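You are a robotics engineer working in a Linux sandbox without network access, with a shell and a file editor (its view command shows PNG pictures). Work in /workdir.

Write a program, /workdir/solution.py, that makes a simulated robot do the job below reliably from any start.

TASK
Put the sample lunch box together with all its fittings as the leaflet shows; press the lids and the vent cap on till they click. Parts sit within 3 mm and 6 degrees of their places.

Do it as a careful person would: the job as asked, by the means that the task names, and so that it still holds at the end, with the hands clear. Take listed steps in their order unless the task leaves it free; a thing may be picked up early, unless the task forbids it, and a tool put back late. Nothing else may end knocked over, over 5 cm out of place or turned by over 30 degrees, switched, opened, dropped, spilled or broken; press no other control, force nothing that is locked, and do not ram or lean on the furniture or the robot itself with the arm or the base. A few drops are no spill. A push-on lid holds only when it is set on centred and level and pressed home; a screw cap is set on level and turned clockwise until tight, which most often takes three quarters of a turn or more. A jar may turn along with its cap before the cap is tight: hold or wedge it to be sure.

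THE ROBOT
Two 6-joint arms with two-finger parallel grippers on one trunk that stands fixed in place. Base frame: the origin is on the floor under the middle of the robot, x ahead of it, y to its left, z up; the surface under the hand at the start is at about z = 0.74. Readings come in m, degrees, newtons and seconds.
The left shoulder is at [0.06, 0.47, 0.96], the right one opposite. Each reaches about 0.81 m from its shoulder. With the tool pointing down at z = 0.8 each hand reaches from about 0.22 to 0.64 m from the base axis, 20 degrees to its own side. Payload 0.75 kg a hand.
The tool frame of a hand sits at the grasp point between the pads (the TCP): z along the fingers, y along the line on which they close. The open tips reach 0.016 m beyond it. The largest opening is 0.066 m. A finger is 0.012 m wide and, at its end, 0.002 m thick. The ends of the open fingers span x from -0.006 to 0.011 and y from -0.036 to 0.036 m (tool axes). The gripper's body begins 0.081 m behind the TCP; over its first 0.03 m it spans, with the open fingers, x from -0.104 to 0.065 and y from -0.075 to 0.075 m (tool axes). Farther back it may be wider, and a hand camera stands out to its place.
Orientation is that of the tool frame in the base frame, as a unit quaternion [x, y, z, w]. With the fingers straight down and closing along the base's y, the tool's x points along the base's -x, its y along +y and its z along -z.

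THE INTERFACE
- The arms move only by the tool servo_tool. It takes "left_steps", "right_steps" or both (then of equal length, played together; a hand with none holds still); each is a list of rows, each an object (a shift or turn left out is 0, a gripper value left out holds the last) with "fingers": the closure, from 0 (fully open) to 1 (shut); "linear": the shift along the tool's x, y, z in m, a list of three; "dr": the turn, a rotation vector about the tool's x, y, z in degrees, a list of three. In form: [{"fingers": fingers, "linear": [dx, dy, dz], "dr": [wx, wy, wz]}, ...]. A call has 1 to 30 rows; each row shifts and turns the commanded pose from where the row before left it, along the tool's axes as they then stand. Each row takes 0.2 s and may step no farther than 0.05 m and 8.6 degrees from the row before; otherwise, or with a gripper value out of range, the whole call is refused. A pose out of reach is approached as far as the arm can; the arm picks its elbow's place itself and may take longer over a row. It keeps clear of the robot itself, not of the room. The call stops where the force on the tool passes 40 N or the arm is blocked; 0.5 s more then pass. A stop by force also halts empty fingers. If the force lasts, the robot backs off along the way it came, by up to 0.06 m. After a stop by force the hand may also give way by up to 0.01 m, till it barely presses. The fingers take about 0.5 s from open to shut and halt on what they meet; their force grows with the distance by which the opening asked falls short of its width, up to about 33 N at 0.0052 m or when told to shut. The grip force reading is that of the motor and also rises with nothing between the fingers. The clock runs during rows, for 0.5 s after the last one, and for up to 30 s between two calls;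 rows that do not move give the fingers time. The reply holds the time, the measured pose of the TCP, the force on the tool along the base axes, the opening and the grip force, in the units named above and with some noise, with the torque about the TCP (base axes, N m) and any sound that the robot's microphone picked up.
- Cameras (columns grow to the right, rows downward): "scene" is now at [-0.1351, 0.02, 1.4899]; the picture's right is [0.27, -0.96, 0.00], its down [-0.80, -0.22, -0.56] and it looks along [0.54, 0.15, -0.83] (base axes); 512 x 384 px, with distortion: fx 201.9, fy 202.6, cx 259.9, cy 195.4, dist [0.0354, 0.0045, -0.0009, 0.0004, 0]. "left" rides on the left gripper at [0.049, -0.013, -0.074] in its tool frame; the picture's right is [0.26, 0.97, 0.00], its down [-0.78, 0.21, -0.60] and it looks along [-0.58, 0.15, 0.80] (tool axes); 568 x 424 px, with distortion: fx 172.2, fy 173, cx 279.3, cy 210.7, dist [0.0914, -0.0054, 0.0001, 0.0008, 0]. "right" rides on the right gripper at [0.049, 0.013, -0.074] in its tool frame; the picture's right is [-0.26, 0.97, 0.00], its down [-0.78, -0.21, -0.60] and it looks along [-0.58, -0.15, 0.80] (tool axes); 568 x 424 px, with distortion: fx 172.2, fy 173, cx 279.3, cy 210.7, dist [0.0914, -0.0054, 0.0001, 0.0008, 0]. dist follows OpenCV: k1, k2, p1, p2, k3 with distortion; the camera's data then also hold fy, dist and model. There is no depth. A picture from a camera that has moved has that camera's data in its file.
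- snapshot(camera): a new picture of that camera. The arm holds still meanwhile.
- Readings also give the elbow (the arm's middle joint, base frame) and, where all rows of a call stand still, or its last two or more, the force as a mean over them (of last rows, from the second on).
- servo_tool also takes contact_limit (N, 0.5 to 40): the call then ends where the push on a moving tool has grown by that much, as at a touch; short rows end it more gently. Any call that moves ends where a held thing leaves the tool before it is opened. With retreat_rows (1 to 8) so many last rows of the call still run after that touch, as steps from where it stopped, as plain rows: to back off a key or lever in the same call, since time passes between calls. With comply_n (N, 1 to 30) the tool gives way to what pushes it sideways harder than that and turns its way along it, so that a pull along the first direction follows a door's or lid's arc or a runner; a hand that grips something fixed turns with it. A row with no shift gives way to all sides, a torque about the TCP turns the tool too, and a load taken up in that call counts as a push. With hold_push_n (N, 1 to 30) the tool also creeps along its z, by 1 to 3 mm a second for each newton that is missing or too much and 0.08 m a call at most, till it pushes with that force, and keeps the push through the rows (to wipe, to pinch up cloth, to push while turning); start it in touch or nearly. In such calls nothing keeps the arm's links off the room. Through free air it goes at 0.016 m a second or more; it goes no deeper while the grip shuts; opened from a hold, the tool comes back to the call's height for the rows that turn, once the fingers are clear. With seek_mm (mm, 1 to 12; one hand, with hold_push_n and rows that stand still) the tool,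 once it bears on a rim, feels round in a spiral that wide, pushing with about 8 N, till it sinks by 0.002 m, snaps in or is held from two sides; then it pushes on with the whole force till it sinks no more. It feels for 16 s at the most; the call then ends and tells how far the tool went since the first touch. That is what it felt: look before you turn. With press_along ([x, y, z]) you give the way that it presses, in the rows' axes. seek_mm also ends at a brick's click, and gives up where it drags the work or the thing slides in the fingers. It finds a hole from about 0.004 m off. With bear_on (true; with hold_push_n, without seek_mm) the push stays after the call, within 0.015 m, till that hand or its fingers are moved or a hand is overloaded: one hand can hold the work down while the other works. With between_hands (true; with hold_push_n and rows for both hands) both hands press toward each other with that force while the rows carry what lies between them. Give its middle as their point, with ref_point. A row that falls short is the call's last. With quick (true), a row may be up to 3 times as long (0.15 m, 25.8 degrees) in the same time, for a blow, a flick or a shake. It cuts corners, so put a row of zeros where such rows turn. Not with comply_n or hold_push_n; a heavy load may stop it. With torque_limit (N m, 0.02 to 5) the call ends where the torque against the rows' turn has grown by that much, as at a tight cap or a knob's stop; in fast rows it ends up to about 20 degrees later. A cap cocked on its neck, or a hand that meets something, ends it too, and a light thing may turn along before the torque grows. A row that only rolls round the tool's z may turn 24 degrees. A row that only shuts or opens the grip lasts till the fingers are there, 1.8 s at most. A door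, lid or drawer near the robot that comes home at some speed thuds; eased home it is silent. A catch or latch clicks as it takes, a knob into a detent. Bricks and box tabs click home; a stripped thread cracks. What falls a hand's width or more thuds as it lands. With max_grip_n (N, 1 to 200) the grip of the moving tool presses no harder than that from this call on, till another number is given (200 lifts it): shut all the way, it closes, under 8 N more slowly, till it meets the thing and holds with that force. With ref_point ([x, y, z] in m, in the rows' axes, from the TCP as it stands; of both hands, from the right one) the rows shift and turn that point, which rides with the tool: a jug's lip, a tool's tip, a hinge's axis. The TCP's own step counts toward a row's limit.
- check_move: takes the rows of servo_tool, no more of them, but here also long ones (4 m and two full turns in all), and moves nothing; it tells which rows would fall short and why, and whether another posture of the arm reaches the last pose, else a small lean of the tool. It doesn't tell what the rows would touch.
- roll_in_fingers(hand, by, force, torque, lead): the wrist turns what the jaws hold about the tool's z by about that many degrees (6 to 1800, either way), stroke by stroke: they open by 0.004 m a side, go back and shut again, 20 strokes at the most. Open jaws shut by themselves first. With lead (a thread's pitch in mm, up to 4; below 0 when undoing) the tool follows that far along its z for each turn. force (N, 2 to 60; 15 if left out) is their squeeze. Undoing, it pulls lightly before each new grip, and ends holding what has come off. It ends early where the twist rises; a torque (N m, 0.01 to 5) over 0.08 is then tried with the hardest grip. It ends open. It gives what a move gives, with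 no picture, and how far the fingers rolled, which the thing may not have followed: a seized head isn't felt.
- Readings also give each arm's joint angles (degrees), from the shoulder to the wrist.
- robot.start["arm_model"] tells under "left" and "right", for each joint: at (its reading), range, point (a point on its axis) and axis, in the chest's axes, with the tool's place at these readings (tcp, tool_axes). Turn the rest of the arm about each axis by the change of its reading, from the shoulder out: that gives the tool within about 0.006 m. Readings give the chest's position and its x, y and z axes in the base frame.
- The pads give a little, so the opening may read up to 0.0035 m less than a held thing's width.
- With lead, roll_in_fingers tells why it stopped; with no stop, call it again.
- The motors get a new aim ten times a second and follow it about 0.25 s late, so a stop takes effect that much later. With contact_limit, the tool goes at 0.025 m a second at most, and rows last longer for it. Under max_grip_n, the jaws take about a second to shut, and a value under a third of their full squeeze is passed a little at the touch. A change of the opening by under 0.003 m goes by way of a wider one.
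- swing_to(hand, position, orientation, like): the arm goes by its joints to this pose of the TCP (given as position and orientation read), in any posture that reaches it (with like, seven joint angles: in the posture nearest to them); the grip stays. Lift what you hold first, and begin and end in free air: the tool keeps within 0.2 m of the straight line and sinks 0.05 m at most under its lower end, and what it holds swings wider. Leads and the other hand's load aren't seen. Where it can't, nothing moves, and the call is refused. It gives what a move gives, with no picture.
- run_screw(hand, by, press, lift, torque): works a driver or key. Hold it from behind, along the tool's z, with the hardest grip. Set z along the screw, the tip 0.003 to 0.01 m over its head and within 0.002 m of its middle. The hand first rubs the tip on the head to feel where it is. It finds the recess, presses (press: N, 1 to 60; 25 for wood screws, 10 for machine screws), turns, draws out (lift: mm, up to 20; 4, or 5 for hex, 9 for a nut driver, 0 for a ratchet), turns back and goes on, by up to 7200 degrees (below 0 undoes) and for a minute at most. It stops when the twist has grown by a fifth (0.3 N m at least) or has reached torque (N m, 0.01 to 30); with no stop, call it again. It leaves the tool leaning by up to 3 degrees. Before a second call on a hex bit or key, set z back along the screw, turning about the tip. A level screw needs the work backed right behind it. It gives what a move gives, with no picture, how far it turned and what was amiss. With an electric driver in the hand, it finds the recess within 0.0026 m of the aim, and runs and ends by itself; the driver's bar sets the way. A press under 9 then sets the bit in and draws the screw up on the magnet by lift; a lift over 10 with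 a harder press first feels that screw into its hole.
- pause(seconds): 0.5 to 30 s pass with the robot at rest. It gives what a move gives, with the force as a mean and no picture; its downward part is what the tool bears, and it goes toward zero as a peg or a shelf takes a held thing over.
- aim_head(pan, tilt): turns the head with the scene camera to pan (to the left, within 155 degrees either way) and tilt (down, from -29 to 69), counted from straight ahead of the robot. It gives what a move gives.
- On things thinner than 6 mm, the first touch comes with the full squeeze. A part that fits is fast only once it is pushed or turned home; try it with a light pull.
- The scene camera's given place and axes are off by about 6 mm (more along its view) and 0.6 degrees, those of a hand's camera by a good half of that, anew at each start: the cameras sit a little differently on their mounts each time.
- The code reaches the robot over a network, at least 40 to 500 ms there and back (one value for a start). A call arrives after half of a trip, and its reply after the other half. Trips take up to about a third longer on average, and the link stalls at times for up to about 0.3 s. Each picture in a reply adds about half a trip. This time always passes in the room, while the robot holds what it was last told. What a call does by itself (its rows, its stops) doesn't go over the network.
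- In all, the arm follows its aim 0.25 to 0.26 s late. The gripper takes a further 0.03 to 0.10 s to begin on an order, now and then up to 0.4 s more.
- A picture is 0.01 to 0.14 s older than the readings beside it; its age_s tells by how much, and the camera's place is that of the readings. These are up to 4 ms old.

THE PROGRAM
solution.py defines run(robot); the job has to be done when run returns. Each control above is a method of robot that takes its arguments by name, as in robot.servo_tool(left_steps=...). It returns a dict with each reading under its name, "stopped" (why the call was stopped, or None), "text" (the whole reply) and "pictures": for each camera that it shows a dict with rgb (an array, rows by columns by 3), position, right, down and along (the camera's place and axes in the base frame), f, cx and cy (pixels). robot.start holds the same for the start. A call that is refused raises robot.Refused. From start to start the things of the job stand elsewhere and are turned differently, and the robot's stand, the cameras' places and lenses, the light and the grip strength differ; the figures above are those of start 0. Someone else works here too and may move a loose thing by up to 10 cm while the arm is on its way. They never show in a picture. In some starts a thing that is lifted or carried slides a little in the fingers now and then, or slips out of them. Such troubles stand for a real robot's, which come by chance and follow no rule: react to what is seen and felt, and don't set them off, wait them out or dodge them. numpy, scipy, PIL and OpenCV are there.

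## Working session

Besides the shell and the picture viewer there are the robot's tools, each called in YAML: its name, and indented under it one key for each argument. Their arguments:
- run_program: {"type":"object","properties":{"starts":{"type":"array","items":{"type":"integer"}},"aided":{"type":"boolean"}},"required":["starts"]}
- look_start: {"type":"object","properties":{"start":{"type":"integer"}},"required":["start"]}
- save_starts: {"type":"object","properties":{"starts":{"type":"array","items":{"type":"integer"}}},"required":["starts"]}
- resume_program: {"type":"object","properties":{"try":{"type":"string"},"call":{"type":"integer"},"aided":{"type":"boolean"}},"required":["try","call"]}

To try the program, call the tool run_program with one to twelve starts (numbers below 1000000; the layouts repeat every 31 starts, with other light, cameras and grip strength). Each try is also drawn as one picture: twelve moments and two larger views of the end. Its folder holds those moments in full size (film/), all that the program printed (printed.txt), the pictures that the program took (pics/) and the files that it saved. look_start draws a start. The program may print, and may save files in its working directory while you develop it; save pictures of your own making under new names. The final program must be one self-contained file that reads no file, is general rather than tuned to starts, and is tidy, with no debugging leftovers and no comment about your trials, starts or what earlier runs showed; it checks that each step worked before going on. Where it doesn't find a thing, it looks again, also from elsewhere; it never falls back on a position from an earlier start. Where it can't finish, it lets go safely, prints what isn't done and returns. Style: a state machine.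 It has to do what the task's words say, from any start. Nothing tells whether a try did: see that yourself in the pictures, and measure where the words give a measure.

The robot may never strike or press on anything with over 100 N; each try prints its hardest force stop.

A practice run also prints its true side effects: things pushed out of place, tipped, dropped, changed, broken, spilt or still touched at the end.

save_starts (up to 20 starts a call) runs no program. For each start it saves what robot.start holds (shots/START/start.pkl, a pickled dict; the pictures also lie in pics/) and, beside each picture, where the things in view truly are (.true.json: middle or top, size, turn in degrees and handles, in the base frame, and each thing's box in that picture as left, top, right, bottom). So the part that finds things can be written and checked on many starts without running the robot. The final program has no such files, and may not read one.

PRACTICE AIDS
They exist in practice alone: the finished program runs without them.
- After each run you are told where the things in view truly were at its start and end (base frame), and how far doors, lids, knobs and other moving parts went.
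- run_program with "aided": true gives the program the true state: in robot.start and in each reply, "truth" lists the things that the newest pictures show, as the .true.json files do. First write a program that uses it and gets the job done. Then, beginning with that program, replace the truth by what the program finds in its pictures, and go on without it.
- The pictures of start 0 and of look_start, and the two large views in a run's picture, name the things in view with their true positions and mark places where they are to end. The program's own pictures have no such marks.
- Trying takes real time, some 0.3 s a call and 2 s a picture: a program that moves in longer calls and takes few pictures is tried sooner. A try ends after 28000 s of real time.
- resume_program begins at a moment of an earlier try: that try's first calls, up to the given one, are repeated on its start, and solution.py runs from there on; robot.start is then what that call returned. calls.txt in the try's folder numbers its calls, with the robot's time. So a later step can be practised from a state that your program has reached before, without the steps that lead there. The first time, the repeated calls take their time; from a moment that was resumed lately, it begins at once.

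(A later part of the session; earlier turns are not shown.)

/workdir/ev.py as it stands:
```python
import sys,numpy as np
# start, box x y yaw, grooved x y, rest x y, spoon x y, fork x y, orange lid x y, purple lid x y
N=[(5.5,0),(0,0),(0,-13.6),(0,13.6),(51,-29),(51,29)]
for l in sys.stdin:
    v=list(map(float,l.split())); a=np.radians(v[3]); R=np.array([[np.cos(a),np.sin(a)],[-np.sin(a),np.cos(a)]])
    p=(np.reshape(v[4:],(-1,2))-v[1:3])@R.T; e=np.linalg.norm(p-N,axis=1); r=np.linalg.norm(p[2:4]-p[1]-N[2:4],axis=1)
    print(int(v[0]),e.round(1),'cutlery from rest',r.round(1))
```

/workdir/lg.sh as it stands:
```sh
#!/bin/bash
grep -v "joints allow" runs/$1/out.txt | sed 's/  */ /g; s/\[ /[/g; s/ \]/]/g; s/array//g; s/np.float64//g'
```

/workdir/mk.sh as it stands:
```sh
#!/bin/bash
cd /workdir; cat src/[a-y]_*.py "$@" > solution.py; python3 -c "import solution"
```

run_program:
  starts: [215,216,217,218,219,220,221,222,223,224,225,226]

```text
start 215: the program ran to its end; ended at 1421 s after 644 calls; force stops 0; side effects: none; picture: runs/047_start215/film.png
truly, at the start (base frame, m): sample lunch box middle [0.48, 0.06, 0.771], turned -90.0 degrees; grooved divider middle [0.275, 0.259, 0.744], turned 95.0 degrees; short divider middle [0.347, 0.257, 0.762], turned -91.0 degrees; orange sauce pot middle [0.32, -0.146, 0.754], turned -167.0 degrees; purple sauce pot middle [0.572, -0.152, 0.754], turned 6.0 degrees; cutlery rest middle [0.551, 0.277, 0.744], turned -140.0 degrees; thick spoon middle [0.311, 0.017, 0.746], turned -104.0 degrees; thick fork middle [0.377, 0.072, 0.746], turned -89.0 degrees; orange pot lid middle [0.532, -0.082, 0.746], turned -72.0 degrees; purple pot lid middle [0.392, -0.105, 0.746], turned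 -124.0 degrees; lunch box lid middle [0.62, 0.06, 0.757], turned -90.0 degrees; vent cap middle [0.629, -0.099, 0.748], turned 175.0 degrees; two numeral middle [0.385, -0.267, 0.78], turned -90.0 degrees; yuan sign middle [0.465, -0.267, 0.78], turned -90.0 degrees; seven numeral middle [0.385, -0.323, 0.78], turned -90.0 degrees; nine numeral middle [0.465, -0.323, 0.78], turned -90.0 degrees
truly, at the end (base frame, m): sample lunch box middle [0.486, 0.062, 0.771], turned -90.0 degrees; grooved divider middle [0.485, 0.057, 0.761], turned 0.0 degrees; cutlery rest middle [0.486, 0.063, 0.783], turned 90.0 degrees; thick spoon middle [0.473, 0.062, 0.789], turned -90.0 degrees; thick fork middle [0.5, 0.062, 0.789], turned -91.0 degrees; orange pot lid middle [0.456, 0.012, 0.77], turned -111.0 degrees; purple pot lid middle [0.515, 0.011, 0.77], turned -116.0 degrees; lunch box lid middle [0.486, 0.062, 0.813], turned -90.0 degrees; vent cap middle [0.486, 0.062, 0.83], turned -149.0 degrees; numeral rail middle [0.35, -0.51, 0.758], turned -90.0 degrees; seven numeral middle [0.385, -0.323, 0.78], turned -90.0 degrees; price stand base middle [0.475, -0.51, 0.751], turned -90.0 degrees; nine numeral middle [0.465, -0.323, 0.78], turned -90.0 degrees; yellow pane middle [0.532, 0.605, 0.811], turned -90.0 degrees; two numeral middle [0.385, -0.267, 0.78], turned -90.0 degrees; lantern roof middle [0.405, 0.66, 0.775], turned -90.0 degrees
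Setback: the spoon is not where it was.
The lunch box is put together.

start 216: the program ran to its end; ended at 1063 s after 448 calls; force stops 0; side effects: none; picture: runs/047_start216/film.png
truly, at the start (base frame, m): sample lunch box middle [0.43, 0.06, 0.771], turned -90.0 degrees; grooved divider middle [0.323, 0.227, 0.762], turned 86.0 degrees; short divider middle [0.281, 0.23, 0.762], turned -94.0 degrees; orange sauce pot middle [0.432, -0.1, 0.754], turned -78.0 degrees; purple sauce pot middle [0.288, -0.153, 0.754], turned 21.0 degrees; cutlery rest middle [0.489, 0.273, 0.744], turned 160.0 degrees; thick spoon middle [0.262, 0.032, 0.746], turned -86.0 degrees; thick fork middle [0.324, 0.004, 0.746], turned -77.0 degrees; orange pot lid middle [0.532, -0.172, 0.746], turned 151.0 degrees; purple pot lid middle [0.455, -0.172, 0.746], turned -178.0 degrees; lunch box lid middle [0.588, -0.02, 0.757], turned -94.0 degrees; vent cap middle [0.375, -0.182, 0.748], turned -85.0 degrees; two numeral middle [0.335, -0.267, 0.78], turned -90.0 degrees; yuan sign middle [0.415, -0.267, 0.78], turned -90.0 degrees; nine numeral middle [0.415, -0.323, 0.78], turned -90.0 degrees; seven numeral middle [0.335, -0.323, 0.78], turned -90.0 degrees
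truly, at the end (base frame, m): sample lunch box middle [0.43, 0.05, 0.771], turned -90.0 degrees; grooved divider middle [0.43, 0.045, 0.761], turned 0.0 degrees; cutlery rest middle [0.43, 0.05, 0.783], turned -90.0 degrees; thick spoon middle [0.415, 0.05, 0.789], turned -90.0 degrees; thick fork middle [0.443, 0.049, 0.789], turned -90.0 degrees; orange pot lid middle [0.401, 0.0, 0.77], turned 123.0 degrees; purple pot lid middle [0.459, 0.0, 0.77], turned -148.0 degrees; lunch box lid middle [0.43, 0.05, 0.813], turned -90.0 degrees; vent cap middle [0.43, 0.05, 0.83], turned 44.0 degrees; numeral rail middle [0.3, -0.51, 0.758], turned -90.0 degrees; seven numeral middle [0.335, -0.323, 0.78], turned -90.0 degrees; yellow pane middle [0.481, 0.605, 0.811], turned -90.0 degrees; price stand base middle [0.425, -0.51, 0.751], turned -90.0 degrees; nine numeral middle [0.415, -0.323, 0.78], turned -90.0 degrees; yellow pane middle [0.523, 0.605, 0.811], turned -90.0 degrees; two numeral middle [0.335, -0.267, 0.78], turned -90.0 degrees
Setback: the right arm was halted (stopped in row 8 (right hand): the held thing left the tool; the commanded pose is now the measured one).
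The lunch box is put together.

start 217: the program ran to its end; ended at 1038 s after 490 calls; force stops 0; side effects: none; picture: runs/047_start217/film.png
truly, at the start (base frame, m): sample lunch box middle [0.48, 0.01, 0.771], turned -90.0 degrees; grooved divider middle [0.363, 0.112, 0.745], turned -169.0 degrees; short divider middle [0.37, 0.205, 0.762], turned -72.0 degrees; orange sauce pot middle [0.347, -0.156, 0.754], turned 173.0 degrees; purple sauce pot middle [0.566, -0.194, 0.754], turned 156.0 degrees; cutlery rest middle [0.593, 0.223, 0.744], turned 9.0 degrees; thick spoon middle [0.303, -0.044, 0.746], turned -94.0 degrees; thick fork middle [0.366, 0.025, 0.746], turned -93.0 degrees; orange pot lid middle [0.411, -0.241, 0.746], turned 74.0 degrees; purple pot lid middle [0.42, -0.149, 0.746], turned 71.0 degrees; lunch box lid middle [0.62, 0.01, 0.757], turned -90.0 degrees; vent cap middle [0.509, -0.168, 0.748], turned -142.0 degrees; divider holder middle [0.391, 0.211, 0.748], turned -72.0 degrees; two numeral middle [0.385, -0.317, 0.78], turned -90.0 degrees; yuan sign middle [0.465, -0.317, 0.78], turned -90.0 degrees; seven numeral middle [0.385, -0.373, 0.78], turned -90.0 degrees
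truly, at the end (base frame, m): sample lunch box middle [0.479, 0.004, 0.771], turned -90.0 degrees; grooved divider middle [0.479, -0.001, 0.761], turned 0.0 degrees; orange sauce pot middle [0.45, -0.046, 0.758], turned -8.0 degrees; cutlery rest middle [0.479, 0.003, 0.783], turned -90.0 degrees; thick spoon middle [0.466, 0.005, 0.789], turned -90.0 degrees; thick fork middle [0.492, 0.003, 0.789], turned -91.0 degrees; orange pot lid middle [0.45, -0.046, 0.77], turned -116.0 degrees; purple pot lid middle [0.508, -0.046, 0.77], turned 71.0 degrees; lunch box lid middle [0.479, 0.004, 0.813], turned -90.0 degrees; vent cap middle [0.479, 0.004, 0.83], turned -23.0 degrees; seven numeral middle [0.385, -0.373, 0.78], turned -90.0 degrees; numeral rail middle [0.35, -0.56, 0.758], turned -90.0 degrees; two numeral middle [0.385, -0.317, 0.78], turned -90.0 degrees; nine numeral middle [0.465, -0.373, 0.78], turned -90.0 degrees; yellow pane middle [0.532, 0.555, 0.811], turned -90.0 degrees; lantern roof middle [0.405, 0.61, 0.775], turned -90.0 degrees
Setback: the box lid is not where it was.
The lunch box is put together.

start 218: the program ran to its end; ended at 1423 s after 604 calls; force stops 0; side effects: none; picture: runs/047_start218/film.png
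truly, at the start (base frame, m): sample lunch box middle [0.48, 0.11, 0.771], turned -90.0 degrees; grooved divider middle [0.444, 0.304, 0.744], turned 44.0 degrees; short divider middle [0.308, 0.286, 0.762], turned -90.0 degrees; orange sauce pot middle [0.371, -0.021, 0.754], turned 108.0 degrees; purple sauce pot middle [0.319, -0.165, 0.754], turned 63.0 degrees; cutlery rest middle [0.612, 0.315, 0.744], turned 127.0 degrees; thick spoon middle [0.335, 0.124, 0.746], turned 90.0 degrees; thick fork middle [0.572, -0.125, 0.746], turned 25.0 degrees; orange pot lid middle [0.407, -0.09, 0.746], turned -29.0 degrees; purple pot lid middle [0.538, -0.032, 0.746], turned 105.0 degrees; lunch box lid middle [0.62, 0.11, 0.757], turned -90.0 degrees; vent cap middle [0.462, -0.026, 0.748], turned -77.0 degrees; two numeral middle [0.385, -0.217, 0.78], turned -90.0 degrees; divider holder middle [0.33, 0.286, 0.748], turned -90.0 degrees; yuan sign middle [0.465, -0.217, 0.78], turned -90.0 degrees; seven numeral middle [0.385, -0.273, 0.78], turned -90.0 degrees
truly, at the end (base frame, m): sample lunch box middle [0.484, 0.111, 0.771], turned -90.0 degrees; grooved divider middle [0.484, 0.105, 0.761], turned 0.0 degrees; cutlery rest middle [0.485, 0.111, 0.783], turned 90.0 degrees; thick spoon middle [0.471, 0.111, 0.789], turned -91.0 degrees; thick fork middle [0.497, 0.111, 0.789], turned -91.0 degrees; orange pot lid middle [0.455, 0.06, 0.77], turned -98.0 degrees; purple pot lid middle [0.513, 0.059, 0.77], turned 136.0 degrees; lunch box lid middle [0.484, 0.111, 0.813], turned -90.0 degrees; vent cap middle [0.484, 0.111, 0.83], turned -96.0 degrees; numeral rail middle [0.35, -0.46, 0.758], turned -90.0 degrees; price stand base middle [0.475, -0.46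, 0.751], turned -90.0 degrees; seven numeral middle [0.385, -0.273, 0.78], turned -90.0 degrees; divider holder middle [0.33, 0.287, 0.748], turned -90.0 degrees; nine numeral middle [0.465, -0.273, 0.78], turned -90.0 degrees; yellow pane middle [0.532, 0.655, 0.811], turned -90.0 degrees; two numeral middle [0.385, -0.217, 0.78], turned -90.0 degrees
The lunch box is put together.

start 219: the program ran to its end; ended at 1198 s after 565 calls; force stops 0; side effects: none; picture: runs/047_start219/film.png
truly, at the start (base frame, m): sample lunch box middle [0.472, -0.015, 0.771], turned -86.0 degrees; grooved divider middle [0.283, 0.183, 0.744], turned -91.0 degrees; short divider middle [0.349, 0.204, 0.762], turned -97.0 degrees; orange sauce pot middle [0.315, -0.155, 0.754], turned 72.0 degrees; purple sauce pot middle [0.614, -0.159, 0.754], turned 45.0 degrees; cutlery rest middle [0.483, 0.251, 0.744], turned -97.0 degrees; thick spoon middle [0.432, -0.175, 0.746], turned -153.0 degrees; thick fork middle [0.374, 0.011, 0.746], turned -90.0 degrees; orange pot lid middle [0.315, 0.071, 0.746], turned 30.0 degrees; purple pot lid middle [0.291, -0.237, 0.746], turned 159.0 degrees; lunch box lid middle [0.62, 0.01, 0.757], turned -90.0 degrees; vent cap middle [0.32, -0.098, 0.748], turned 103.0 degrees; two numeral middle [0.385, -0.317, 0.78], turned -90.0 degrees; seven numeral middle [0.385, -0.373, 0.78], turned -90.0 degrees; nine numeral middle [0.465, -0.373, 0.78], turned -90.0 degrees; yuan sign middle [0.465, -0.317, 0.78], turned -90.0 degrees
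truly, at the end (base frame, m): sample lunch box middle [0.481, -0.019, 0.771], turned -89.0 degrees; grooved divider middle [0.481, -0.024, 0.761], turned 2.0 degrees; orange sauce pot middle [0.454, -0.07, 0.758], turned -104.0 degrees; cutlery rest middle [0.482, -0.02, 0.783], turned -89.0 degrees; thick spoon middle [0.468, -0.019, 0.789], turned -89.0 degrees; thick fork middle [0.495, -0.019, 0.789], turned -89.0 degrees; orange pot lid middle [0.454, -0.07, 0.77], turned -48.0 degrees; purple pot lid middle [0.512, -0.069, 0.77], turned -30.0 degrees; lunch box lid middle [0.481, -0.019, 0.813], turned -89.0 degrees; vent cap middle [0.481, -0.019, 0.83], turned -175.0 degrees; seven numeral middle [0.385, -0.373, 0.78], turned -90.0 degrees; numeral rail middle [0.35, -0.56, 0.758], turned -90.0 degrees; two numeral middle [0.385, -0.317, 0.78], turned -90.0 degrees; nine numeral middle [0.465, -0.373, 0.78], turned -90.0 degrees; yellow pane middle [0.532, 0.555, 0.811], turned -90.0 degrees; lantern roof middle [0.405, 0.61, 0.775], turned -90.0 degrees
Setback: the box lid doesn't go into its place.
The lunch box is put together.

start 220: the program ran to its end; ended at 1131 s after 474 calls; force stops 0; side effects: none; picture: runs/047_start220/film.png
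truly, at the start (base frame, m): sample lunch box middle [0.43, 0.06, 0.771], turned -90.0 degrees; grooved divider middle [0.388, 0.222, 0.744], turned 171.0 degrees; short divider middle [0.256, 0.275, 0.762], turned -89.0 degrees; orange sauce pot middle [0.349, -0.088, 0.754], turned -151.0 degrees; purple sauce pot middle [0.425, -0.086, 0.754], turned 115.0 degrees; cutlery rest middle [0.565, 0.29, 0.744], turned 95.0 degrees; thick spoon middle [0.406, -0.171, 0.746], turned -13.0 degrees; thick fork middle [0.304, 0.073, 0.746], turned -109.0 degrees; orange pot lid middle [0.268, -0.192, 0.746], turned 141.0 degrees; purple pot lid middle [0.542, -0.082, 0.746], turned -23.0 degrees; lunch box lid middle [0.57, 0.06, 0.757], turned -90.0 degrees; vent cap middle [0.572, -0.149, 0.748], turned -131.0 degrees; two numeral middle [0.335, -0.267, 0.78], turned -90.0 degrees; yuan sign middle [0.415, -0.267, 0.78], turned -90.0 degrees; nine numeral middle [0.415, -0.323, 0.78], turned -90.0 degrees; seven numeral middle [0.335, -0.323, 0.78], turned -90.0 degrees
truly, at the end (base frame, m): sample lunch box middle [0.426, 0.054, 0.771], turned -89.0 degrees; grooved divider middle [0.427, 0.049, 0.761], turned 1.0 degrees; orange sauce pot middle [0.398, 0.003, 0.758], turned 160.0 degrees; cutlery rest middle [0.427, 0.053, 0.783], turned 91.0 degrees; thick spoon middle [0.413, 0.054, 0.789], turned -89.0 degrees; thick fork middle [0.441, 0.052, 0.789], turned -89.0 degrees; orange pot lid middle [0.398, 0.003, 0.77], turned -28.0 degrees; purple pot lid middle [0.456, 0.004, 0.77], turned -91.0 degrees; lunch box lid middle [0.426, 0.054, 0.813], turned -89.0 degrees; vent cap middle [0.426, 0.054, 0.83], turned -90.0 degrees; numeral rail middle [0.3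, -0.51, 0.758], turned -90.0 degrees; seven numeral middle [0.335, -0.323, 0.78], turned -90.0 degrees; yellow pane middle [0.482, 0.605, 0.811], turned -90.0 degrees; price stand base middle [0.425, -0.51, 0.751], turned -90.0 degrees; nine numeral middle [0.415, -0.323, 0.78], turned -90.0 degrees; yellow pane middle [0.523, 0.605, 0.811], turned -90.0 degrees
Setback: the fork is not where it was.
The lunch box is put together.

start 221: the program ran to its end; ended at 1109 s after 363 calls; force stops 0; side effects: none; picture: runs/047_start221/film.png
truly, at the start (base frame, m): sample lunch box middle [0.521, 0.064, 0.771], turned -95.0 degrees; grooved divider middle [0.368, 0.283, 0.748], turned -89.0 degrees; short divider middle [0.434, 0.252, 0.762], turned -61.0 degrees; orange sauce pot middle [0.418, -0.079, 0.754], turned -70.0 degrees; purple sauce pot middle [0.348, -0.076, 0.754], turned -2.0 degrees; cutlery rest middle [0.637, 0.321, 0.744], turned -64.0 degrees; thick spoon middle [0.363, 0.071, 0.746], turned -81.0 degrees; thick fork middle [0.417, 0.038, 0.746], turned -93.0 degrees; orange pot lid middle [0.598, -0.124, 0.746], turned -133.0 degrees; purple pot lid middle [0.419, -0.193, 0.746], turned 80.0 degrees; lunch box lid middle [0.67, 0.06, 0.757], turned -90.0 degrees; vent cap middle [0.485, -0.086, 0.748], turned 18.0 degrees; divider holder middle [0.453, 0.263, 0.748], turned -61.0 degrees; two numeral middle [0.435, -0.267, 0.78], turned -90.0 degrees; seven numeral middle [0.435, -0.323, 0.78], turned -90.0 degrees; yuan sign middle [0.515, -0.267, 0.78], turned -90.0 degrees
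truly, at the end (base frame, m): sample lunch box middle [0.52, 0.065, 0.771], turned -95.0 degrees; grooved divider middle [0.519, 0.059, 0.761], turned -5.0 degrees; short divider middle [0.523, 0.107, 0.761], turned 85.0 degrees; orange sauce pot middle [0.418, -0.079, 0.754], turned -70.0 degrees; purple sauce pot middle [0.348, -0.076, 0.754], turned -2.0 degrees; cutlery rest middle [0.637, 0.321, 0.744], turned -64.0 degrees; thick spoon middle [0.363, 0.071, 0.746], turned -81.0 degrees; thick fork middle [0.417, 0.038, 0.746], turned -93.0 degrees; orange pot lid middle [0.598, -0.124, 0.746], turned -133.0 degrees; purple pot lid middle [0.419, -0.193, 0.746], turned 80.0 degrees; lunch box lid middle [0.67, 0.06, 0.757], turned -90.0 degrees; vent cap middle [0.485, -0.086, 0.748], turned 18.0 degrees; numeral rail middle [0.4, -0.51, 0.758], turned -90.0 degrees; seven numeral middle [0.435, -0.323, 0.78], turned -90.0 degrees; two numeral middle [0.435, -0.267, 0.78], turned -90.0 degrees; price stand base middle [0.525, -0.51, 0.751], turned -90.0 degrees
Setback: the orange pot is out of reach.
Setback: the orange pot is out of reach.
Setback: the orange pot is out of reach.
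Setback: the orange pot is out of reach.
Setback: the orange pot is out of reach.
Setback: the orange pot is out of reach.
Setback: the orange pot is out of reach.
Setback: the orange pot is out of reach.
Setback: the orange pot is out of reach.
Setback: the orange pot is out of reach.
Not fitted: orange pot, purple pot, orange pot lid, purple pot lid, cutlery rest, spoon, fork, box lid, vent cap, as the orange pot is out of reach.

start 222: the program ran to its end; ended at 1284 s after 612 calls; force stops 0; side effects: none; picture: runs/047_start222/film.png
truly, at the start (base frame, m): sample lunch box middle [0.476, -0.032, 0.771], turned -90.0 degrees; grooved divider middle [0.522, 0.132, 0.744], turned -38.0 degrees; short divider middle [0.321, 0.167, 0.762], turned -99.0 degrees; orange sauce pot middle [0.333, -0.183, 0.754], turned 81.0 degrees; purple sauce pot middle [0.316, -0.323, 0.754], turned 36.0 degrees; cutlery rest middle [0.6, 0.243, 0.744], turned 174.0 degrees; thick spoon middle [0.332, -0.018, 0.746], turned -90.0 degrees; thick fork middle [0.378, -0.059, 0.746], turned -96.0 degrees; orange pot lid middle [0.51, -0.188, 0.746], turned -165.0 degrees; purple pot lid middle [0.413, -0.185, 0.746], turned -7.0 degrees; lunch box lid middle [0.638, -0.119, 0.757], turned -87.0 degrees; vent cap middle [0.368, -0.237, 0.748], turned -156.0 degrees; two numeral middle [0.385, -0.367, 0.78], turned -90.0 degrees; divider holder middle [0.343, 0.164, 0.748], turned -99.0 degrees; seven numeral middle [0.385, -0.423, 0.78], turned -90.0 degrees; yuan sign middle [0.465, -0.367, 0.78], turned -90.0 degrees
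truly, at the end (base frame, m): sample lunch box middle [0.481, -0.03, 0.771], turned -87.0 degrees; grooved divider middle [0.481, -0.035, 0.761], turned 3.0 degrees; cutlery rest middle [0.481, -0.029, 0.783], turned 93.0 degrees; thick spoon middle [0.468, -0.031, 0.789], turned -87.0 degrees; thick fork middle [0.495, -0.028, 0.789], turned -87.0 degrees; orange pot lid middle [0.455, -0.081, 0.77], turned 127.0 degrees; purple pot lid middle [0.513, -0.079, 0.77], turned -114.0 degrees; lunch box lid middle [0.481, -0.03, 0.813], turned -87.0 degrees; vent cap middle [0.481, -0.03, 0.83], turned 127.0 degrees; seven numeral middle [0.385, -0.423, 0.78], turned -90.0 degrees; two numeral middle [0.385, -0.367, 0.78], turned -90.0 degrees; nine numeral middle [0.465, -0.423, 0.78], turned -90.0 degrees; lantern roof middle [0.405, 0.56, 0.775], turned -90.0 degrees; yellow pane middle [0.532, 0.505, 0.811], turned -90.0 degrees; yuan sign middle [0.465, -0.367, 0.78], turned -90.0 degrees; numeral rail middle [0.35, -0.61, 0.758], turned -90.0 degrees
The lunch box is put together.

start 223: the program ran to its end; ended at 1030 s after 472 calls; force stops 0; side effects: none; picture: runs/047_start223/film.png
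truly, at the start (base frame, m): sample lunch box middle [0.418, 0.033, 0.771], turned -88.0 degrees; grooved divider middle [0.222, 0.18, 0.744], turned -83.0 degrees; short divider middle [0.288, 0.25, 0.762], turned -90.0 degrees; orange sauce pot middle [0.336, -0.143, 0.754], turned -75.0 degrees; purple sauce pot middle [0.501, -0.17, 0.754], turned 141.0 degrees; cutlery rest middle [0.526, 0.29, 0.744], turned 122.0 degrees; thick spoon middle [0.273, 0.06, 0.746], turned -90.0 degrees; thick fork middle [0.315, -0.03, 0.746], turned -86.0 degrees; orange pot lid middle [0.536, -0.072, 0.746], turned 2.0 degrees; purple pot lid middle [0.249, -0.062, 0.746], turned 6.0 degrees; lunch box lid middle [0.567, 0.083, 0.757], turned -90.0 degrees; vent cap middle [0.277, -0.144, 0.748], turned 74.0 degrees; two numeral middle [0.335, -0.267, 0.78], turned -90.0 degrees; yuan sign middle [0.415, -0.267, 0.78], turned -90.0 degrees; seven numeral middle [0.335, -0.323, 0.78], turned -90.0 degrees; nine numeral middle [0.415, -0.323, 0.78], turned -90.0 degrees
truly, at the end (base frame, m): sample lunch box middle [0.413, 0.031, 0.771], turned -87.0 degrees; grooved divider middle [0.413, 0.025, 0.761], turned 4.0 degrees; orange sauce pot middle [0.386, -0.022, 0.758], turned 109.0 degrees; cutlery rest middle [0.414, 0.031, 0.783], turned 93.0 degrees; thick spoon middle [0.399, 0.029, 0.789], turned -87.0 degrees; thick fork middle [0.426, 0.031, 0.789], turned -87.0 degrees; orange pot lid middle [0.386, -0.022, 0.77], turned -4.0 degrees; purple pot lid middle [0.444, -0.018, 0.77], turned 179.0 degrees; lunch box lid middle [0.413, 0.031, 0.813], turned -86.0 degrees; vent cap middle [0.413, 0.031, 0.83], turned 12.0 degrees; numeral rail middle [0.3, -0.51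, 0.758], turned -90.0 degrees; seven numeral middle [0.335, -0.323, 0.78], turned -90.0 degrees; yellow pane middle [0.482, 0.605, 0.811], turned -90.0 degrees; price stand base middle [0.425, -0.51, 0.751], turned -90.0 degrees; nine numeral middle [0.415, -0.323, 0.78], turned -90.0 degrees; yellow pane middle [0.523, 0.605, 0.811], turned -90.0 degrees
Setback: the spoon lies differently.
The lunch box is put together.

start 224: the program ran to its end; ended at 1432 s after 656 calls; force stops 0; side effects: none; picture: runs/047_start224/film.png
truly, at the start (base frame, m): sample lunch box middle [0.469, 0.026, 0.771], turned -89.0 degrees; grooved divider middle [0.515, 0.278, 0.744], turned 98.0 degrees; short divider middle [0.308, 0.17, 0.762], turned -86.0 degrees; orange sauce pot middle [0.341, -0.212, 0.754], turned -143.0 degrees; purple sauce pot middle [0.509, -0.228, 0.754], turned -121.0 degrees; cutlery rest middle [0.615, 0.255, 0.744], turned -81.0 degrees; thick spoon middle [0.303, -0.014, 0.746], turned 114.0 degrees; thick fork middle [0.373, 0.01, 0.746], turned -90.0 degrees; orange pot lid middle [0.425, -0.15, 0.746], turned 67.0 degrees; purple pot lid middle [0.562, -0.143, 0.746], turned -152.0 degrees; lunch box lid middle [0.62, 0.01, 0.757], turned -90.0 degrees; vent cap middle [0.654, -0.135, 0.748], turned 19.0 degrees; divider holder middle [0.33, 0.172, 0.748], turned -86.0 degrees; two numeral middle [0.385, -0.317, 0.78], turned -90.0 degrees; yuan sign middle [0.465, -0.317, 0.78], turned -90.0 degrees; seven numeral middle [0.385, -0.373, 0.78], turned -90.0 degrees
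truly, at the end (base frame, m): sample lunch box middle [0.473, 0.088, 0.771], turned -90.0 degrees; grooved divider middle [0.474, 0.082, 0.761], turned 0.0 degrees; cutlery rest middle [0.473, 0.088, 0.783], turned -90.0 degrees; thick spoon middle [0.46, 0.089, 0.789], turned -90.0 degrees; thick fork middle [0.487, 0.088, 0.789], turned -90.0 degrees; orange pot lid middle [0.445, 0.037, 0.77], turned 10.0 degrees; purple pot lid middle [0.502, 0.038, 0.77], turned 168.0 degrees; lunch box lid middle [0.473, 0.088, 0.813], turned -91.0 degrees; vent cap middle [0.473, 0.088, 0.83], turned 45.0 degrees; seven numeral middle [0.385, -0.373, 0.78], turned -90.0 degrees; numeral rail middle [0.35, -0.56, 0.758], turned -90.0 degrees; two numeral middle [0.385, -0.317, 0.78], turned -90.0 degrees; nine numeral middle [0.465, -0.373, 0.78], turned -90.0 degrees; yellow pane middle [0.532, 0.555, 0.811], turned -90.0 degrees; lantern roof middle [0.405, 0.61, 0.775], turned -90.0 degrees; yuan sign middle [0.465, -0.317, 0.78], turned -90.0 degrees
Setback: the box is not where it was.
Setback: the vent cap lies differently.
The lunch box is put together.

start 225: the program ran to its end; ended at 1040 s after 516 calls; force stops 0; side effects: none; picture: runs/047_start225/film.png
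truly, at the start (base frame, m): sample lunch box middle [0.419, -0.008, 0.771], turned -91.0 degrees; grooved divider middle [0.303, 0.25, 0.744], turned 96.0 degrees; short divider middle [0.351, 0.193, 0.762], turned -90.0 degrees; orange sauce pot middle [0.272, -0.102, 0.754], turned 156.0 degrees; purple sauce pot middle [0.383, -0.173, 0.754], turned -152.0 degrees; cutlery rest middle [0.565, 0.231, 0.744], turned 174.0 degrees; thick spoon middle [0.251, 0.049, 0.746], turned -87.0 degrees; thick fork middle [0.319, 0.01, 0.746], turned -90.0 degrees; orange pot lid middle [0.265, -0.176, 0.746], turned -131.0 degrees; purple pot lid middle [0.537, -0.2, 0.746], turned 63.0 degrees; lunch box lid middle [0.591, -0.038, 0.757], turned -91.0 degrees; vent cap middle [0.246, -0.272, 0.748], turned 95.0 degrees; divider holder middle [0.373, 0.193, 0.748], turned -90.0 degrees; two numeral middle [0.335, -0.317, 0.78], turned -90.0 degrees; yuan sign middle [0.415, -0.317, 0.78], turned -90.0 degrees; seven numeral middle [0.335, -0.373, 0.78], turned -90.0 degrees
truly, at the end (base frame, m): sample lunch box middle [0.419, -0.009, 0.771], turned -91.0 degrees; grooved divider middle [0.419, -0.015, 0.761], turned -1.0 degrees; cutlery rest middle [0.419, -0.01, 0.783], turned 89.0 degrees; thick spoon middle [0.404, -0.01, 0.789], turned -91.0 degrees; thick fork middle [0.432, -0.009, 0.789], turned -91.0 degrees; orange pot lid middle [0.39, -0.06, 0.77], turned -102.0 degrees; purple pot lid middle [0.447, -0.06, 0.77], turned 73.0 degrees; lunch box lid middle [0.419, -0.009, 0.813], turned -91.0 degrees; vent cap middle [0.419, -0.009, 0.83], turned 15.0 degrees; seven numeral middle [0.335, -0.373, 0.78], turned -90.0 degrees; yellow pane middle [0.482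, 0.555, 0.811], turned -90.0 degrees; nine numeral middle [0.415, -0.373, 0.78], turned -90.0 degrees; two numeral middle [0.335, -0.317, 0.78], turned -90.0 degrees; numeral rail middle [0.3, -0.56, 0.758], turned -90.0 degrees; yellow pane middle [0.523, 0.555, 0.811], turned -90.0 degrees; lantern roof middle [0.355, 0.61, 0.775], turned -90.0 degrees
Setback: the right arm was halted (stopped in row 1 (right hand): the held thing left the tool; the commanded pose is now the measured one).
The lunch box is put together.

start 226: the program ran to its end; ended at 881 s after 438 calls; force stops 0; side effects: none; picture: runs/047_start226/film.png
truly, at the start (base frame, m): sample lunch box middle [0.463, 0.067, 0.771], turned -101.0 degrees; grooved divider middle [0.283, 0.111, 0.744], turned 87.0 degrees; short divider middle [0.355, 0.27, 0.762], turned -90.0 degrees; orange sauce pot middle [0.525, -0.081, 0.754], turned 92.0 degrees; purple sauce pot middle [0.301, -0.119, 0.754], turned 89.0 degrees; cutlery rest middle [0.558, 0.281, 0.744], turned 158.0 degrees; thick spoon middle [0.355, 0.019, 0.746], turned -89.0 degrees; thick fork middle [0.297, 0.362, 0.746], turned 93.0 degrees; orange pot lid middle [0.434, -0.078, 0.746], turned 171.0 degrees; purple pot lid middle [0.618, -0.116, 0.746], turned 105.0 degrees; lunch box lid middle [0.62, 0.06, 0.757], turned -90.0 degrees; vent cap middle [0.455, -0.169, 0.748], turned -124.0 degrees; divider holder middle [0.377, 0.271, 0.748], turned -90.0 degrees; two numeral middle [0.385, -0.267, 0.78], turned -90.0 degrees; yuan sign middle [0.465, -0.267, 0.78], turned -90.0 degrees; seven numeral middle [0.385, -0.323, 0.78], turned -90.0 degrees
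truly, at the end (base frame, m): sample lunch box middle [0.459, 0.076, 0.771], turned -101.0 degrees; grooved divider middle [0.458, 0.07, 0.761], turned -11.0 degrees; cutlery rest middle [0.459, 0.075, 0.783], turned 79.0 degrees; thick spoon middle [0.446, 0.078, 0.789], turned -101.0 degrees; thick fork middle [0.473, 0.073, 0.789], turned -101.0 degrees; orange pot lid middle [0.421, 0.031, 0.77], turned 140.0 degrees; purple pot lid middle [0.477, 0.02, 0.77], turned 133.0 degrees; lunch box lid middle [0.459, 0.076, 0.813], turned -101.0 degrees; vent cap middle [0.459, 0.076, 0.83], turned -17.0 degrees; numeral rail middle [0.35, -0.51, 0.758], turned -90.0 degrees; seven numeral middle [0.385, -0.323, 0.78], turned -90.0 degrees; price stand base middle [0.475, -0.51, 0.751], turned -90.0 degrees; nine numeral middle [0.465, -0.323, 0.78], turned -90.0 degrees; yellow pane middle [0.532, 0.605, 0.811], turned -90.0 degrees; two numeral middle [0.385, -0.267, 0.78], turned -90.0 degrees; lantern roof middle [0.405, 0.66, 0.775], turned -90.0 degrees
The lunch box is put together.
```

```bash
cd /workdir && ./mk.sh exp/common.py exp/log.py && python3 ev.py <<'E'
215 486 62 -90 485 57 486 63 473 62 500 62 456 12 515 11
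216 430 50 -90 430 45 430 50 415 50 443 49 401 0 459 0
217 479 4 -90 479 -1 479 3 466 5 492 3 450 -46 508 -46
218 484 111 -90 484 105 485 111 471 111 497 111 455 60 513 59
219 481 -19 -89 481 -24 482 -20 468 -19 495 -19 454 -70 512 -69
220 426 54 -89 427 49 427 53 413 54 441 52 398 3 456 4
222 481 -30 -87 481 -35 481 -29 468 -31 495 -28 455 -81 513 -79
223 413 31 -87 413 25 414 31 399 29 426 31 386 -22 444 -18
224 473 88 -90 474 82 473 88 460 89 487 88 445 37 502 38
225 419 -9 -91 419 -15 419 -10 404 -10 432 -9 390 -60 447 -60
226 459 76 -101 458 70 459 75 446 78 473 73 421 31 477 20
E
```

```text
215 [1.1 1.  0.6 0.4 1.4 0. ] cutlery from rest [1.2 1.1]
216 [0.5 0.  1.4 1.2 1.  1. ] cutlery from rest [1.4 1.2]
217 [0.5 1.  1.2 1.2 1.  1. ] cutlery from rest [2.1 0.6]
218 [0.5 1.  0.6 0.6 0.  1. ] cutlery from rest [0.4 1.6]
219 [0.5 1.4 0.6 0.5 1.2 1.2] cutlery from rest [1.3 1. ]
220 [1.  1.4 0.6 2.6 0.5 0.5] cutlery from rest [1.3 1.3]
222 [0.6 1.  0.6 1.4 1.5 0.6] cutlery from rest [1.4 0.5]
223 [0.6 1.  1.4 0.9 0.9 0.8] cutlery from rest [1.9 1.7]
224 [1.1 0.  1.2 0.4 1.  1. ] cutlery from rest [1.2 0.4]
225 [0.5 1.  1.9 0.6 1.  0.5] cutlery from rest [1.4 1.4]
226 [0.6 1.  0.7 0.8 0.5 0.8] cutlery from rest [0.5 0.9]
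```

run_program:
  starts: [221]
  aided: true

```text
start 221: the program ran to its end; ended at 1399 s after 658 calls; force stops 0; side effects: none; picture: runs/048_start221/film.png
truly, at the start (base frame, m): sample lunch box middle [0.521, 0.064, 0.771], turned -95.0 degrees; grooved divider middle [0.368, 0.283, 0.748], turned -89.0 degrees; short divider middle [0.434, 0.252, 0.762], turned -61.0 degrees; orange sauce pot middle [0.418, -0.079, 0.754], turned -70.0 degrees; purple sauce pot middle [0.348, -0.076, 0.754], turned -2.0 degrees; cutlery rest middle [0.637, 0.321, 0.744], turned -64.0 degrees; thick spoon middle [0.363, 0.071, 0.746], turned -81.0 degrees; thick fork middle [0.417, 0.038, 0.746], turned -93.0 degrees; orange pot lid middle [0.598, -0.124, 0.746], turned -133.0 degrees; purple pot lid middle [0.419, -0.193, 0.746], turned 80.0 degrees; lunch box lid middle [0.67, 0.06, 0.757], turned -90.0 degrees; vent cap middle [0.485, -0.086, 0.748], turned 18.0 degrees; divider holder middle [0.453, 0.263, 0.748], turned -61.0 degrees; two numeral middle [0.435, -0.267, 0.78], turned -90.0 degrees; seven numeral middle [0.435, -0.323, 0.78], turned -90.0 degrees; yuan sign middle [0.515, -0.267, 0.78], turned -90.0 degrees
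truly, at the end (base frame, m): sample lunch box middle [0.514, 0.061, 0.771], turned -93.0 degrees; grooved divider middle [0.513, 0.056, 0.761], turned -3.0 degrees; orange sauce pot middle [0.482, 0.012, 0.758], turned 70.0 degrees; cutlery rest middle [0.514, 0.06, 0.783], turned -93.0 degrees; thick spoon middle [0.499, 0.061, 0.789], turned -93.0 degrees; thick fork middle [0.528, 0.06, 0.789], turned -94.0 degrees; orange pot lid middle [0.482, 0.012, 0.77], turned 56.0 degrees; purple pot lid middle [0.54, 0.009, 0.77], turned 56.0 degrees; lunch box lid middle [0.514, 0.061, 0.813], turned -93.0 degrees; vent cap middle [0.514, 0.061, 0.83], turned 85.0 degrees; numeral rail middle [0.4, -0.51, 0.758], turned -90.0 degrees; seven numeral middle [0.435, -0.323, 0.78], turned -90.0 degrees; two numeral middle [0.435, -0.267, 0.78], turned -90.0 degrees; price stand base middle [0.525, -0.51, 0.751], turned -90.0 degrees; nine numeral middle [0.515, -0.323, 0.78], turned -90.0 degrees; lantern roof middle [0.455, 0.66, 0.775], turned -90.0 degrees
Setback: the hands can't meet at the grooved divider.
Setback: the orange pot lid can't be set down as it is held.
The lunch box is put together.
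```

```bash
cd /workdir && cp old/solution_047.py solution.py && sed -n '1,/^def meeting/p' src/i_planning.py; sed -n '/^def pot(/,/^def cutlery_rest/p;/^def pinches/,/^def squared/p' src/c_parts.py; ./lg.sh 048_start221 | grep "route\|cal \|off \|PLAN" | cut -c1-110 | head -24; ls runs/047_start221/pics | grep png | sed 's/.png//; s/_left/L/; s/_right/R/' | tail -52 | tr '\n' ' '
```

```text
# ---------------------------------------------------------------- planning

RISE = 70.0
CRAMP = np.array([np.inf, 25, 14, 0, 5, 0, 0, 0])
Hold = namedtuple("Hold", "pose width opening")
Route = namedtuple("Route", "cost way arm hold spot")
Way = Enum("Way", "DIRECT HAND_OVER RELAY DRAG")
NO_ROUTE = Route(np.inf, None, None, None, None)


def cheapest(routes):
    return min(routes, key=lambda route: route.cost, default=NO_ROUTE)


def unhandiness(places, room):
    """How poor places on the table are to work at, with so much room around them."""
    return norm(places - (320, 0), axis=-1) - 4 * np.minimum(room, 28)


def strain(arm, tools, *others, slack=0.0):
    """How awkward tool poses are for an arm that must also get straight to the other poses."""
    first, cost = arm.angles_for(tools), 0
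    for angles in (first, *map(arm.angles_for, others)):
        margin = arm.linkage.margin(angles)
        fine = (margin > -slack) & (abs(angles - first).max(-1) < 70)
        cost = cost + np.where(fine, np.maximum(20 - margin, 0) ** 2 / 60 + 3 * np.maximum(4 - margin, 0), np.inf)
    return cost


class Reach:
    """What each grasp costs an arm that holds a thing at a pose, in the best of the thing's turns."""

    def __init__(self, arm, room, pose, turns, grasps, slack=0.0):
        self.grasps = grasps
        tools = pose @ turns[:, None] @ np.array([grasp.pose for grasp in grasps])
        costs = strain(arm, tools, shift(z=RISE) @ tools, slack=slack / 2)
        costs[tools[..., 2, 2] >= -0.45] = np.inf
        widths, clearances = np.array([grasp.width for grasp in grasps]), np.zeros(costs.shape, int)
        for width in set(widths):
            chosen = np.isfinite(costs) & (widths == width)
            clearances[chosen] = room.clearance(shift(z=slack) @ tools[chosen], hand_points(width + 3 - slack))
        costs += CRAMP[clearances] + 8 * room.snagging(tools) ** 2 + [grasp.cost / 2 for grasp in grasps]
        best = costs.argmin(0), np.arange(len(widths))
        self.costs, self.turns, self.clearances = costs[best], turns[best[0]], clearances[best]

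    def hold(self, index):
        grasp = self.grasps[index]
        return Hold(self.turns[index] @ grasp.pose, grasp.width, min(grasp.width + 3 + self.clearances[index], WIDEST))


class Planner:
    """Finds the cheapest way to get a part from where it lies into its seat."""

    def __init__(self, arms, bench, thing):
        self.arms, self.bench, self.thing, self.room = arms, bench, thing, bench.room(thing)
        held = [grasp._replace(pose=squared(grasp.pose)) for grasp in thing.grasps]
        self.puts = {arm: Reach(arm, self.room, thing.goal, thing.turns, held).costs for arm in arms}
        self.passing = self.passing_costs()

    def passing_costs(self):
        """What it costs to hand the part over from each grasp to each other; upright parts need no hand-over."""
        thing = self.thing
        fingers = np.array([carry(grasp.pose, [TIP, -30 * Z]) for grasp in thing.grasps])
        if not (thing.plate or thing.toppled):
            return np.full((len(fingers),) * 2, np.inf)
        if thing.round:
            ways = fingers[:, 0] - fingers[:, 1]
            return np.where(np.outer(ways[:, 2], ways[:, 2]) < 0, 100, np.inf)
        spacing = fingers[..., 0].min(1)[:, None] - fingers[..., 0].max(1)
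        spacing = np.maximum(spacing, spacing.T)
        return np.where(spacing > (50 if thing.plate else 35), 60 + np.maximum(72 - spacing, 0), np.inf)

    def reach(self, arm, pose):
        return Reach(arm, self.room, pose, self.thing.turns, self.thing.grasps)

    def best(self):
        route = self.onward(self.thing.pose)
        if route.cost > (130 if self.thing.plate else 65):
            route = cheapest([route, *self.relays()])
        if route.cost > (200 if self.thing.plate else 80):
            route = cheapest([route, *self.drags()])
        return route

    def onward(self, pose):
        """The best route from a pose on which the part isn't laid down again."""
        routes = []
        for arm, other in (self.arms, self.arms[::-1]):
            pick = self.reach(arm, pose)
            for way, costs in ((Way.DIRECT, pick.costs + self.puts[arm]),
                               (Way.HAND_OVER, pick.costs + (self.passing + self.puts[other]).min(1))):
                routes.append(Route(costs.min(), way, arm, pick.hold(costs.argmin()), None))
        return cheapest(routes)

    def elbow_room(self, poses):
        """How far the part would be, at each pose, from anything but bare table."""
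        free = self.bench.bare & (self.room.heights(GRID)[..., 0] == 0)
        distances = CELL * cv2.distanceTransform(free.astype(np.uint8), cv2.DIST_L2, 3)
        points = np.array([carry(pose, self.thing.shape.edges[::4, 0]) for pose in poses])
        return distances[cells_of(points)].min(1)

    def spots(self, lie, count=24):
        """Places on the table between the arms where the part can lie in some way."""
        places = np.array(list(itertools.product(range(250, 560, 15), range(-210, 300, 15),
                                                 range(0, 360, 360 if self.thing.round and upright(lie) else 30))))
        poses = np.array([on_table(*place) @ lie for place in places])
        room = self.elbow_room(poses)
        costs = np.where(room > 9, unhandiness(places[:, :2], room), np.inf)
        for _ in range(count):
            if np.isfinite(costs.min()):
                yield poses[costs.argmin()]
                costs[norm(places - places[costs.argmin()], axis=1) < 40] = np.inf

    def relays(self):
        """Routes by way of a spot on the table."""
        thing = self.thing
        picks = {arm: self.reach(arm, thing.pose) for arm in self.arms}
        picks = {arm: pick for arm, pick in picks.items() if np.isfinite(pick.costs.min())}
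        lies = map(thing.grounded, [*thing.lies, thing.pose] if thing.toppled else [thing.settled(thing.pose)])
        for spot in itertools.chain(*map(self.spots, lies)) if picks else ():
            onward = self.onward(spot).cost
            for arm, pick in picks.items():
                costs = pick.costs + self.reach(arm, spot).costs + 30 + onward
                yield Route(costs.min(), Way.RELAY, arm, pick.hold(costs.argmin()), spot)

    def ways_out(self, arm):
        """Routes on which the arm that holds the part gets rid of it, if need be askew and just above the table."""
        thing, grasp = self.thing, Grasp(inverse(self.thing.local), arm.hold.width, 0)
        hanging = DOWN @ thing.local
        for penalty, attitude in ((0, thing.settled(hanging)), (700, thing.pose), (900, hanging)):
            lie = thing.grounded(attitude)
            drop = max(-carry(lie @ grasp.pose, hand_points(grasp.width))[:, 2].min(), 0)
            for spot in self.spots(shift(z=drop) @ lie):
                cost = Reach(arm, self.room, spot, thing.turns, [grasp]).costs[0] + 40 * drop
                yield Route(cost + (penalty or min(self.onward(spot).cost, 500)), Way.RELAY, arm, None, spot)

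    def trailing(self, point, step):
        """Where the part ends when it is pulled by one of its points."""
        lever = (point - self.thing.middle) * (1, 1, 0)
        skew = wrap(heading(lever) - heading(step))
        tow = norm(lever) + self.thing.shape.radius ** 2 / (3 * norm(lever) + 1e-6)
        left = 2 * np.degrees(np.arctan(np.tan(np.radians(skew / 2)) * np.exp(-norm(step) / tow)))
        return shift(*point + step) @ spin(Z, left - skew) @ shift(*-point) @ self.thing.pose

    def pulls(self):
        """Pulls that bring the part within reach, or else into the open: cost, point, its step and the last pose."""
        thing, firm = self.thing, self.bench.room(*self.bench.parts)
        inner = 0.9 * thing.shape.edges[::4, 0] + 0.1 * thing.shape.middle
        summit = np.r_[thing.middle[:2], carry(thing.pose, thing.shape.corners)[:, 2].max()]
        points = summit[None] if thing.toppled else carry(thing.pose, np.reshape(thing.touches, (-1, 3)))
        for point, bearing, length in itertools.product(points, range(0, 360, 15), (45, 75, 110)):
            step, lever = length * turn(Z * bearing) @ X, point - thing.middle
            swept = np.array([shift(z=2) @ self.trailing(point, share * step) for share in np.linspace(0.2, 1, 5)])
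            spot, middles = self.trailing(point, step), swept[:, 0] @ np.r_[thing.shape.middle, 1]
            if (point[2] < points[:, 2].mean() - 1 or lever @ unit(step) < -5 or firm.clearance(swept, inner).min() == 0
                    or middles.min() < min(thing.middle[0], 310)):
                continue
            room = self.elbow_room([spot])[0]
            onward = min(self.onward(spot).cost, 130 + min(self.reach(arm, spot).costs.min() for arm in self.arms),
                         700 + unhandiness(spot[:2, 3], room) if room else np.inf)
            bumps = (self.room.clearance(swept, inner) == 0).sum() + 2 * (room == 0)
            if np.isfinite(onward):
                yield onward + 12 * bumps + length / 20 + apart(spot, thing.pose)[1] / 2, point, step, spot

    def drags(self):
        """Routes on which the shut fingertips first pull the part along the table."""
        fist = hand_points(0)
        for (cost, point, step, spot), arm in itertools.product(self.pulls(), self.arms):
            tools = shift(*point) @ BEARINGS @ shift(*-TIP - 4.5 * Z)
            ends = spot @ inverse(self.thing.pose) @ tools
            costs = strain(arm, tools, shift(z=45) @ tools, ends, shift(z=45) @ ends) + 40 * (1 + tools[:, 2, 2])
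            for poses in (tools, ends, shift(*step / 2) @ tools):
                fine = np.isfinite(costs)
                costs[fine] += 2 * CRAMP[self.room.clearance(shift(z=2) @ poses[fine], fist)]
            hold = Hold(inverse(self.thing.pose) @ tools[costs.argmin()], 0, 0)
            yield Route(45 + cost + costs.min() / 2, Way.DRAG, arm, hold, spot)


ATTITUDES = np.array([pose_of(rotation, 0) for rotation in Rotation.random(2500, 0).as_matrix()])
BACK_OFF = shift(z=-55)


def meeting(giver, taker, room, stations, costs):
def pinches(point, across, inward, width, sweep=50, leans=(0,), cost=0):
    """Grasps that close along `across`, with the tips as deep as `point`, tilted in many ways."""
    grasps = []
    for side, tilt, lean in itertools.product((1, -1), range(-sweep, sweep + 1, 5), leans):
        upright = pose_of(np.c_[np.cross(side * across, inward), side * across, inward], point)
        corner = 4.5 * np.cos(np.radians(tilt)) + 4.7 * abs(np.sin(np.radians(tilt)))
        pose = upright @ shift(z=-corner) @ spin(X, lean) @ spin(Y, tilt) @ shift(*-TIP)
        grasps.append(Grasp(pose, width, cost + (tilt / 15) ** 2 + 2 * abs(lean)))
    return grasps


def squared(tool):
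def pot(box, colour, y):
    shape = Shape(colour, [drum((17.9, 1.5), (17.9, 28))], marks=[ring(28 * Z, 16.3, 48, side=-1)],
                  grazing=0, sheen=0.55)
    grasps = pinches((0, 0, 18), Y, -Z, 36) + pinches((0, 0, 12), Y, Z, 36, 125)
    return Thing(colour + " pot", shape, ROUND, SIDEWAYS[:1], grasps, base=box, seat=shift(51, y, 4), lead=5)


def pot_lid(base):
    shape = Shape(base.shape.colour, [drum((20.4, 0.3), (20.4, 10.6), (19.3, 11.6))])
    grasps = pinches((0, 0, 3), Y, -Z, 41) + pinches((0, 0, 8.5), Y, Z, 41, 125)
    return Thing(base.name + " lid", shape, ROUND, grasps=grasps, touches=[(0, 0, 11.6)], base=base,
                 seat=shift(z=20), lead=8, snaps=True)


def cutlery_rest(box):
123 cal left [1. 0. 0.1 -1.1 1.6 1.6] [1.1 -0.7 0.5]
123 cal right [0. 0.1 -0.2 0.9 -0.3 -0.4] [0.7 0.2 -0.2]
123 off box [-2.2 4.1 0.6] 0.68
176 PLAN grooved divider
176 route DRAG left 901.02 open 0 at [-45. -5.5 14.7] tilt 0.00 [392.4 181.6]
266 PLAN grooved divider
266 route RELAY left 105.92 open 45 at [-40. -1.9 17.5] tilt 35.10 [337.5 -180.]
345 PLAN grooved divider
345 route HAND_OVER right 66.54 open 45 at [40. 0. 17.5] tilt 2.52
465 PLAN grooved divider
465 route HAND_OVER right 66.54 open 45 at [40. 0. 17.5] tilt 2.48
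585 PLAN short divider
585 route DIRECT left 1.14 open 14 at [0. 0. 29.2] tilt 10.01
634 PLAN orange pot
634 route RELAY right 59.79 open 46 at [0. 0. 22.5] tilt 0.05 [340. -15.]
670 PLAN orange pot
670 route DIRECT left 29.79 open 46 at [-0. -0. 23.6] tilt 15.00
735 PLAN purple pot
735 route DIRECT left 10.25 open 46 at [0. 0. 24.2] tilt 30.02
774 PLAN orange pot lid
774 route RELAY right 53.37 open 51 at [-0. 0. 9.1] tilt 24.95 [355. -45.]
810 PLAN orange pot lid
810 route DIRECT left 19.20 open 51 at [-0. -0. 8.6] tilt 15.00
880 PLAN orange pot lid
208L 212L 214L 220L 223L 227L 237L 241L 246R 249R 253R 256R 262R 265R 269R 272R 276R 282R 285R 288R 292R 295R 299R 302R 306R 310R 313R 317R 321R 324R 328R 331R 337R 340R 343R 346R 349R 355R 358R 361R 365R 368R 373R 376R 379R 383R 387R 392R 395R 398R 401R 404R 
```

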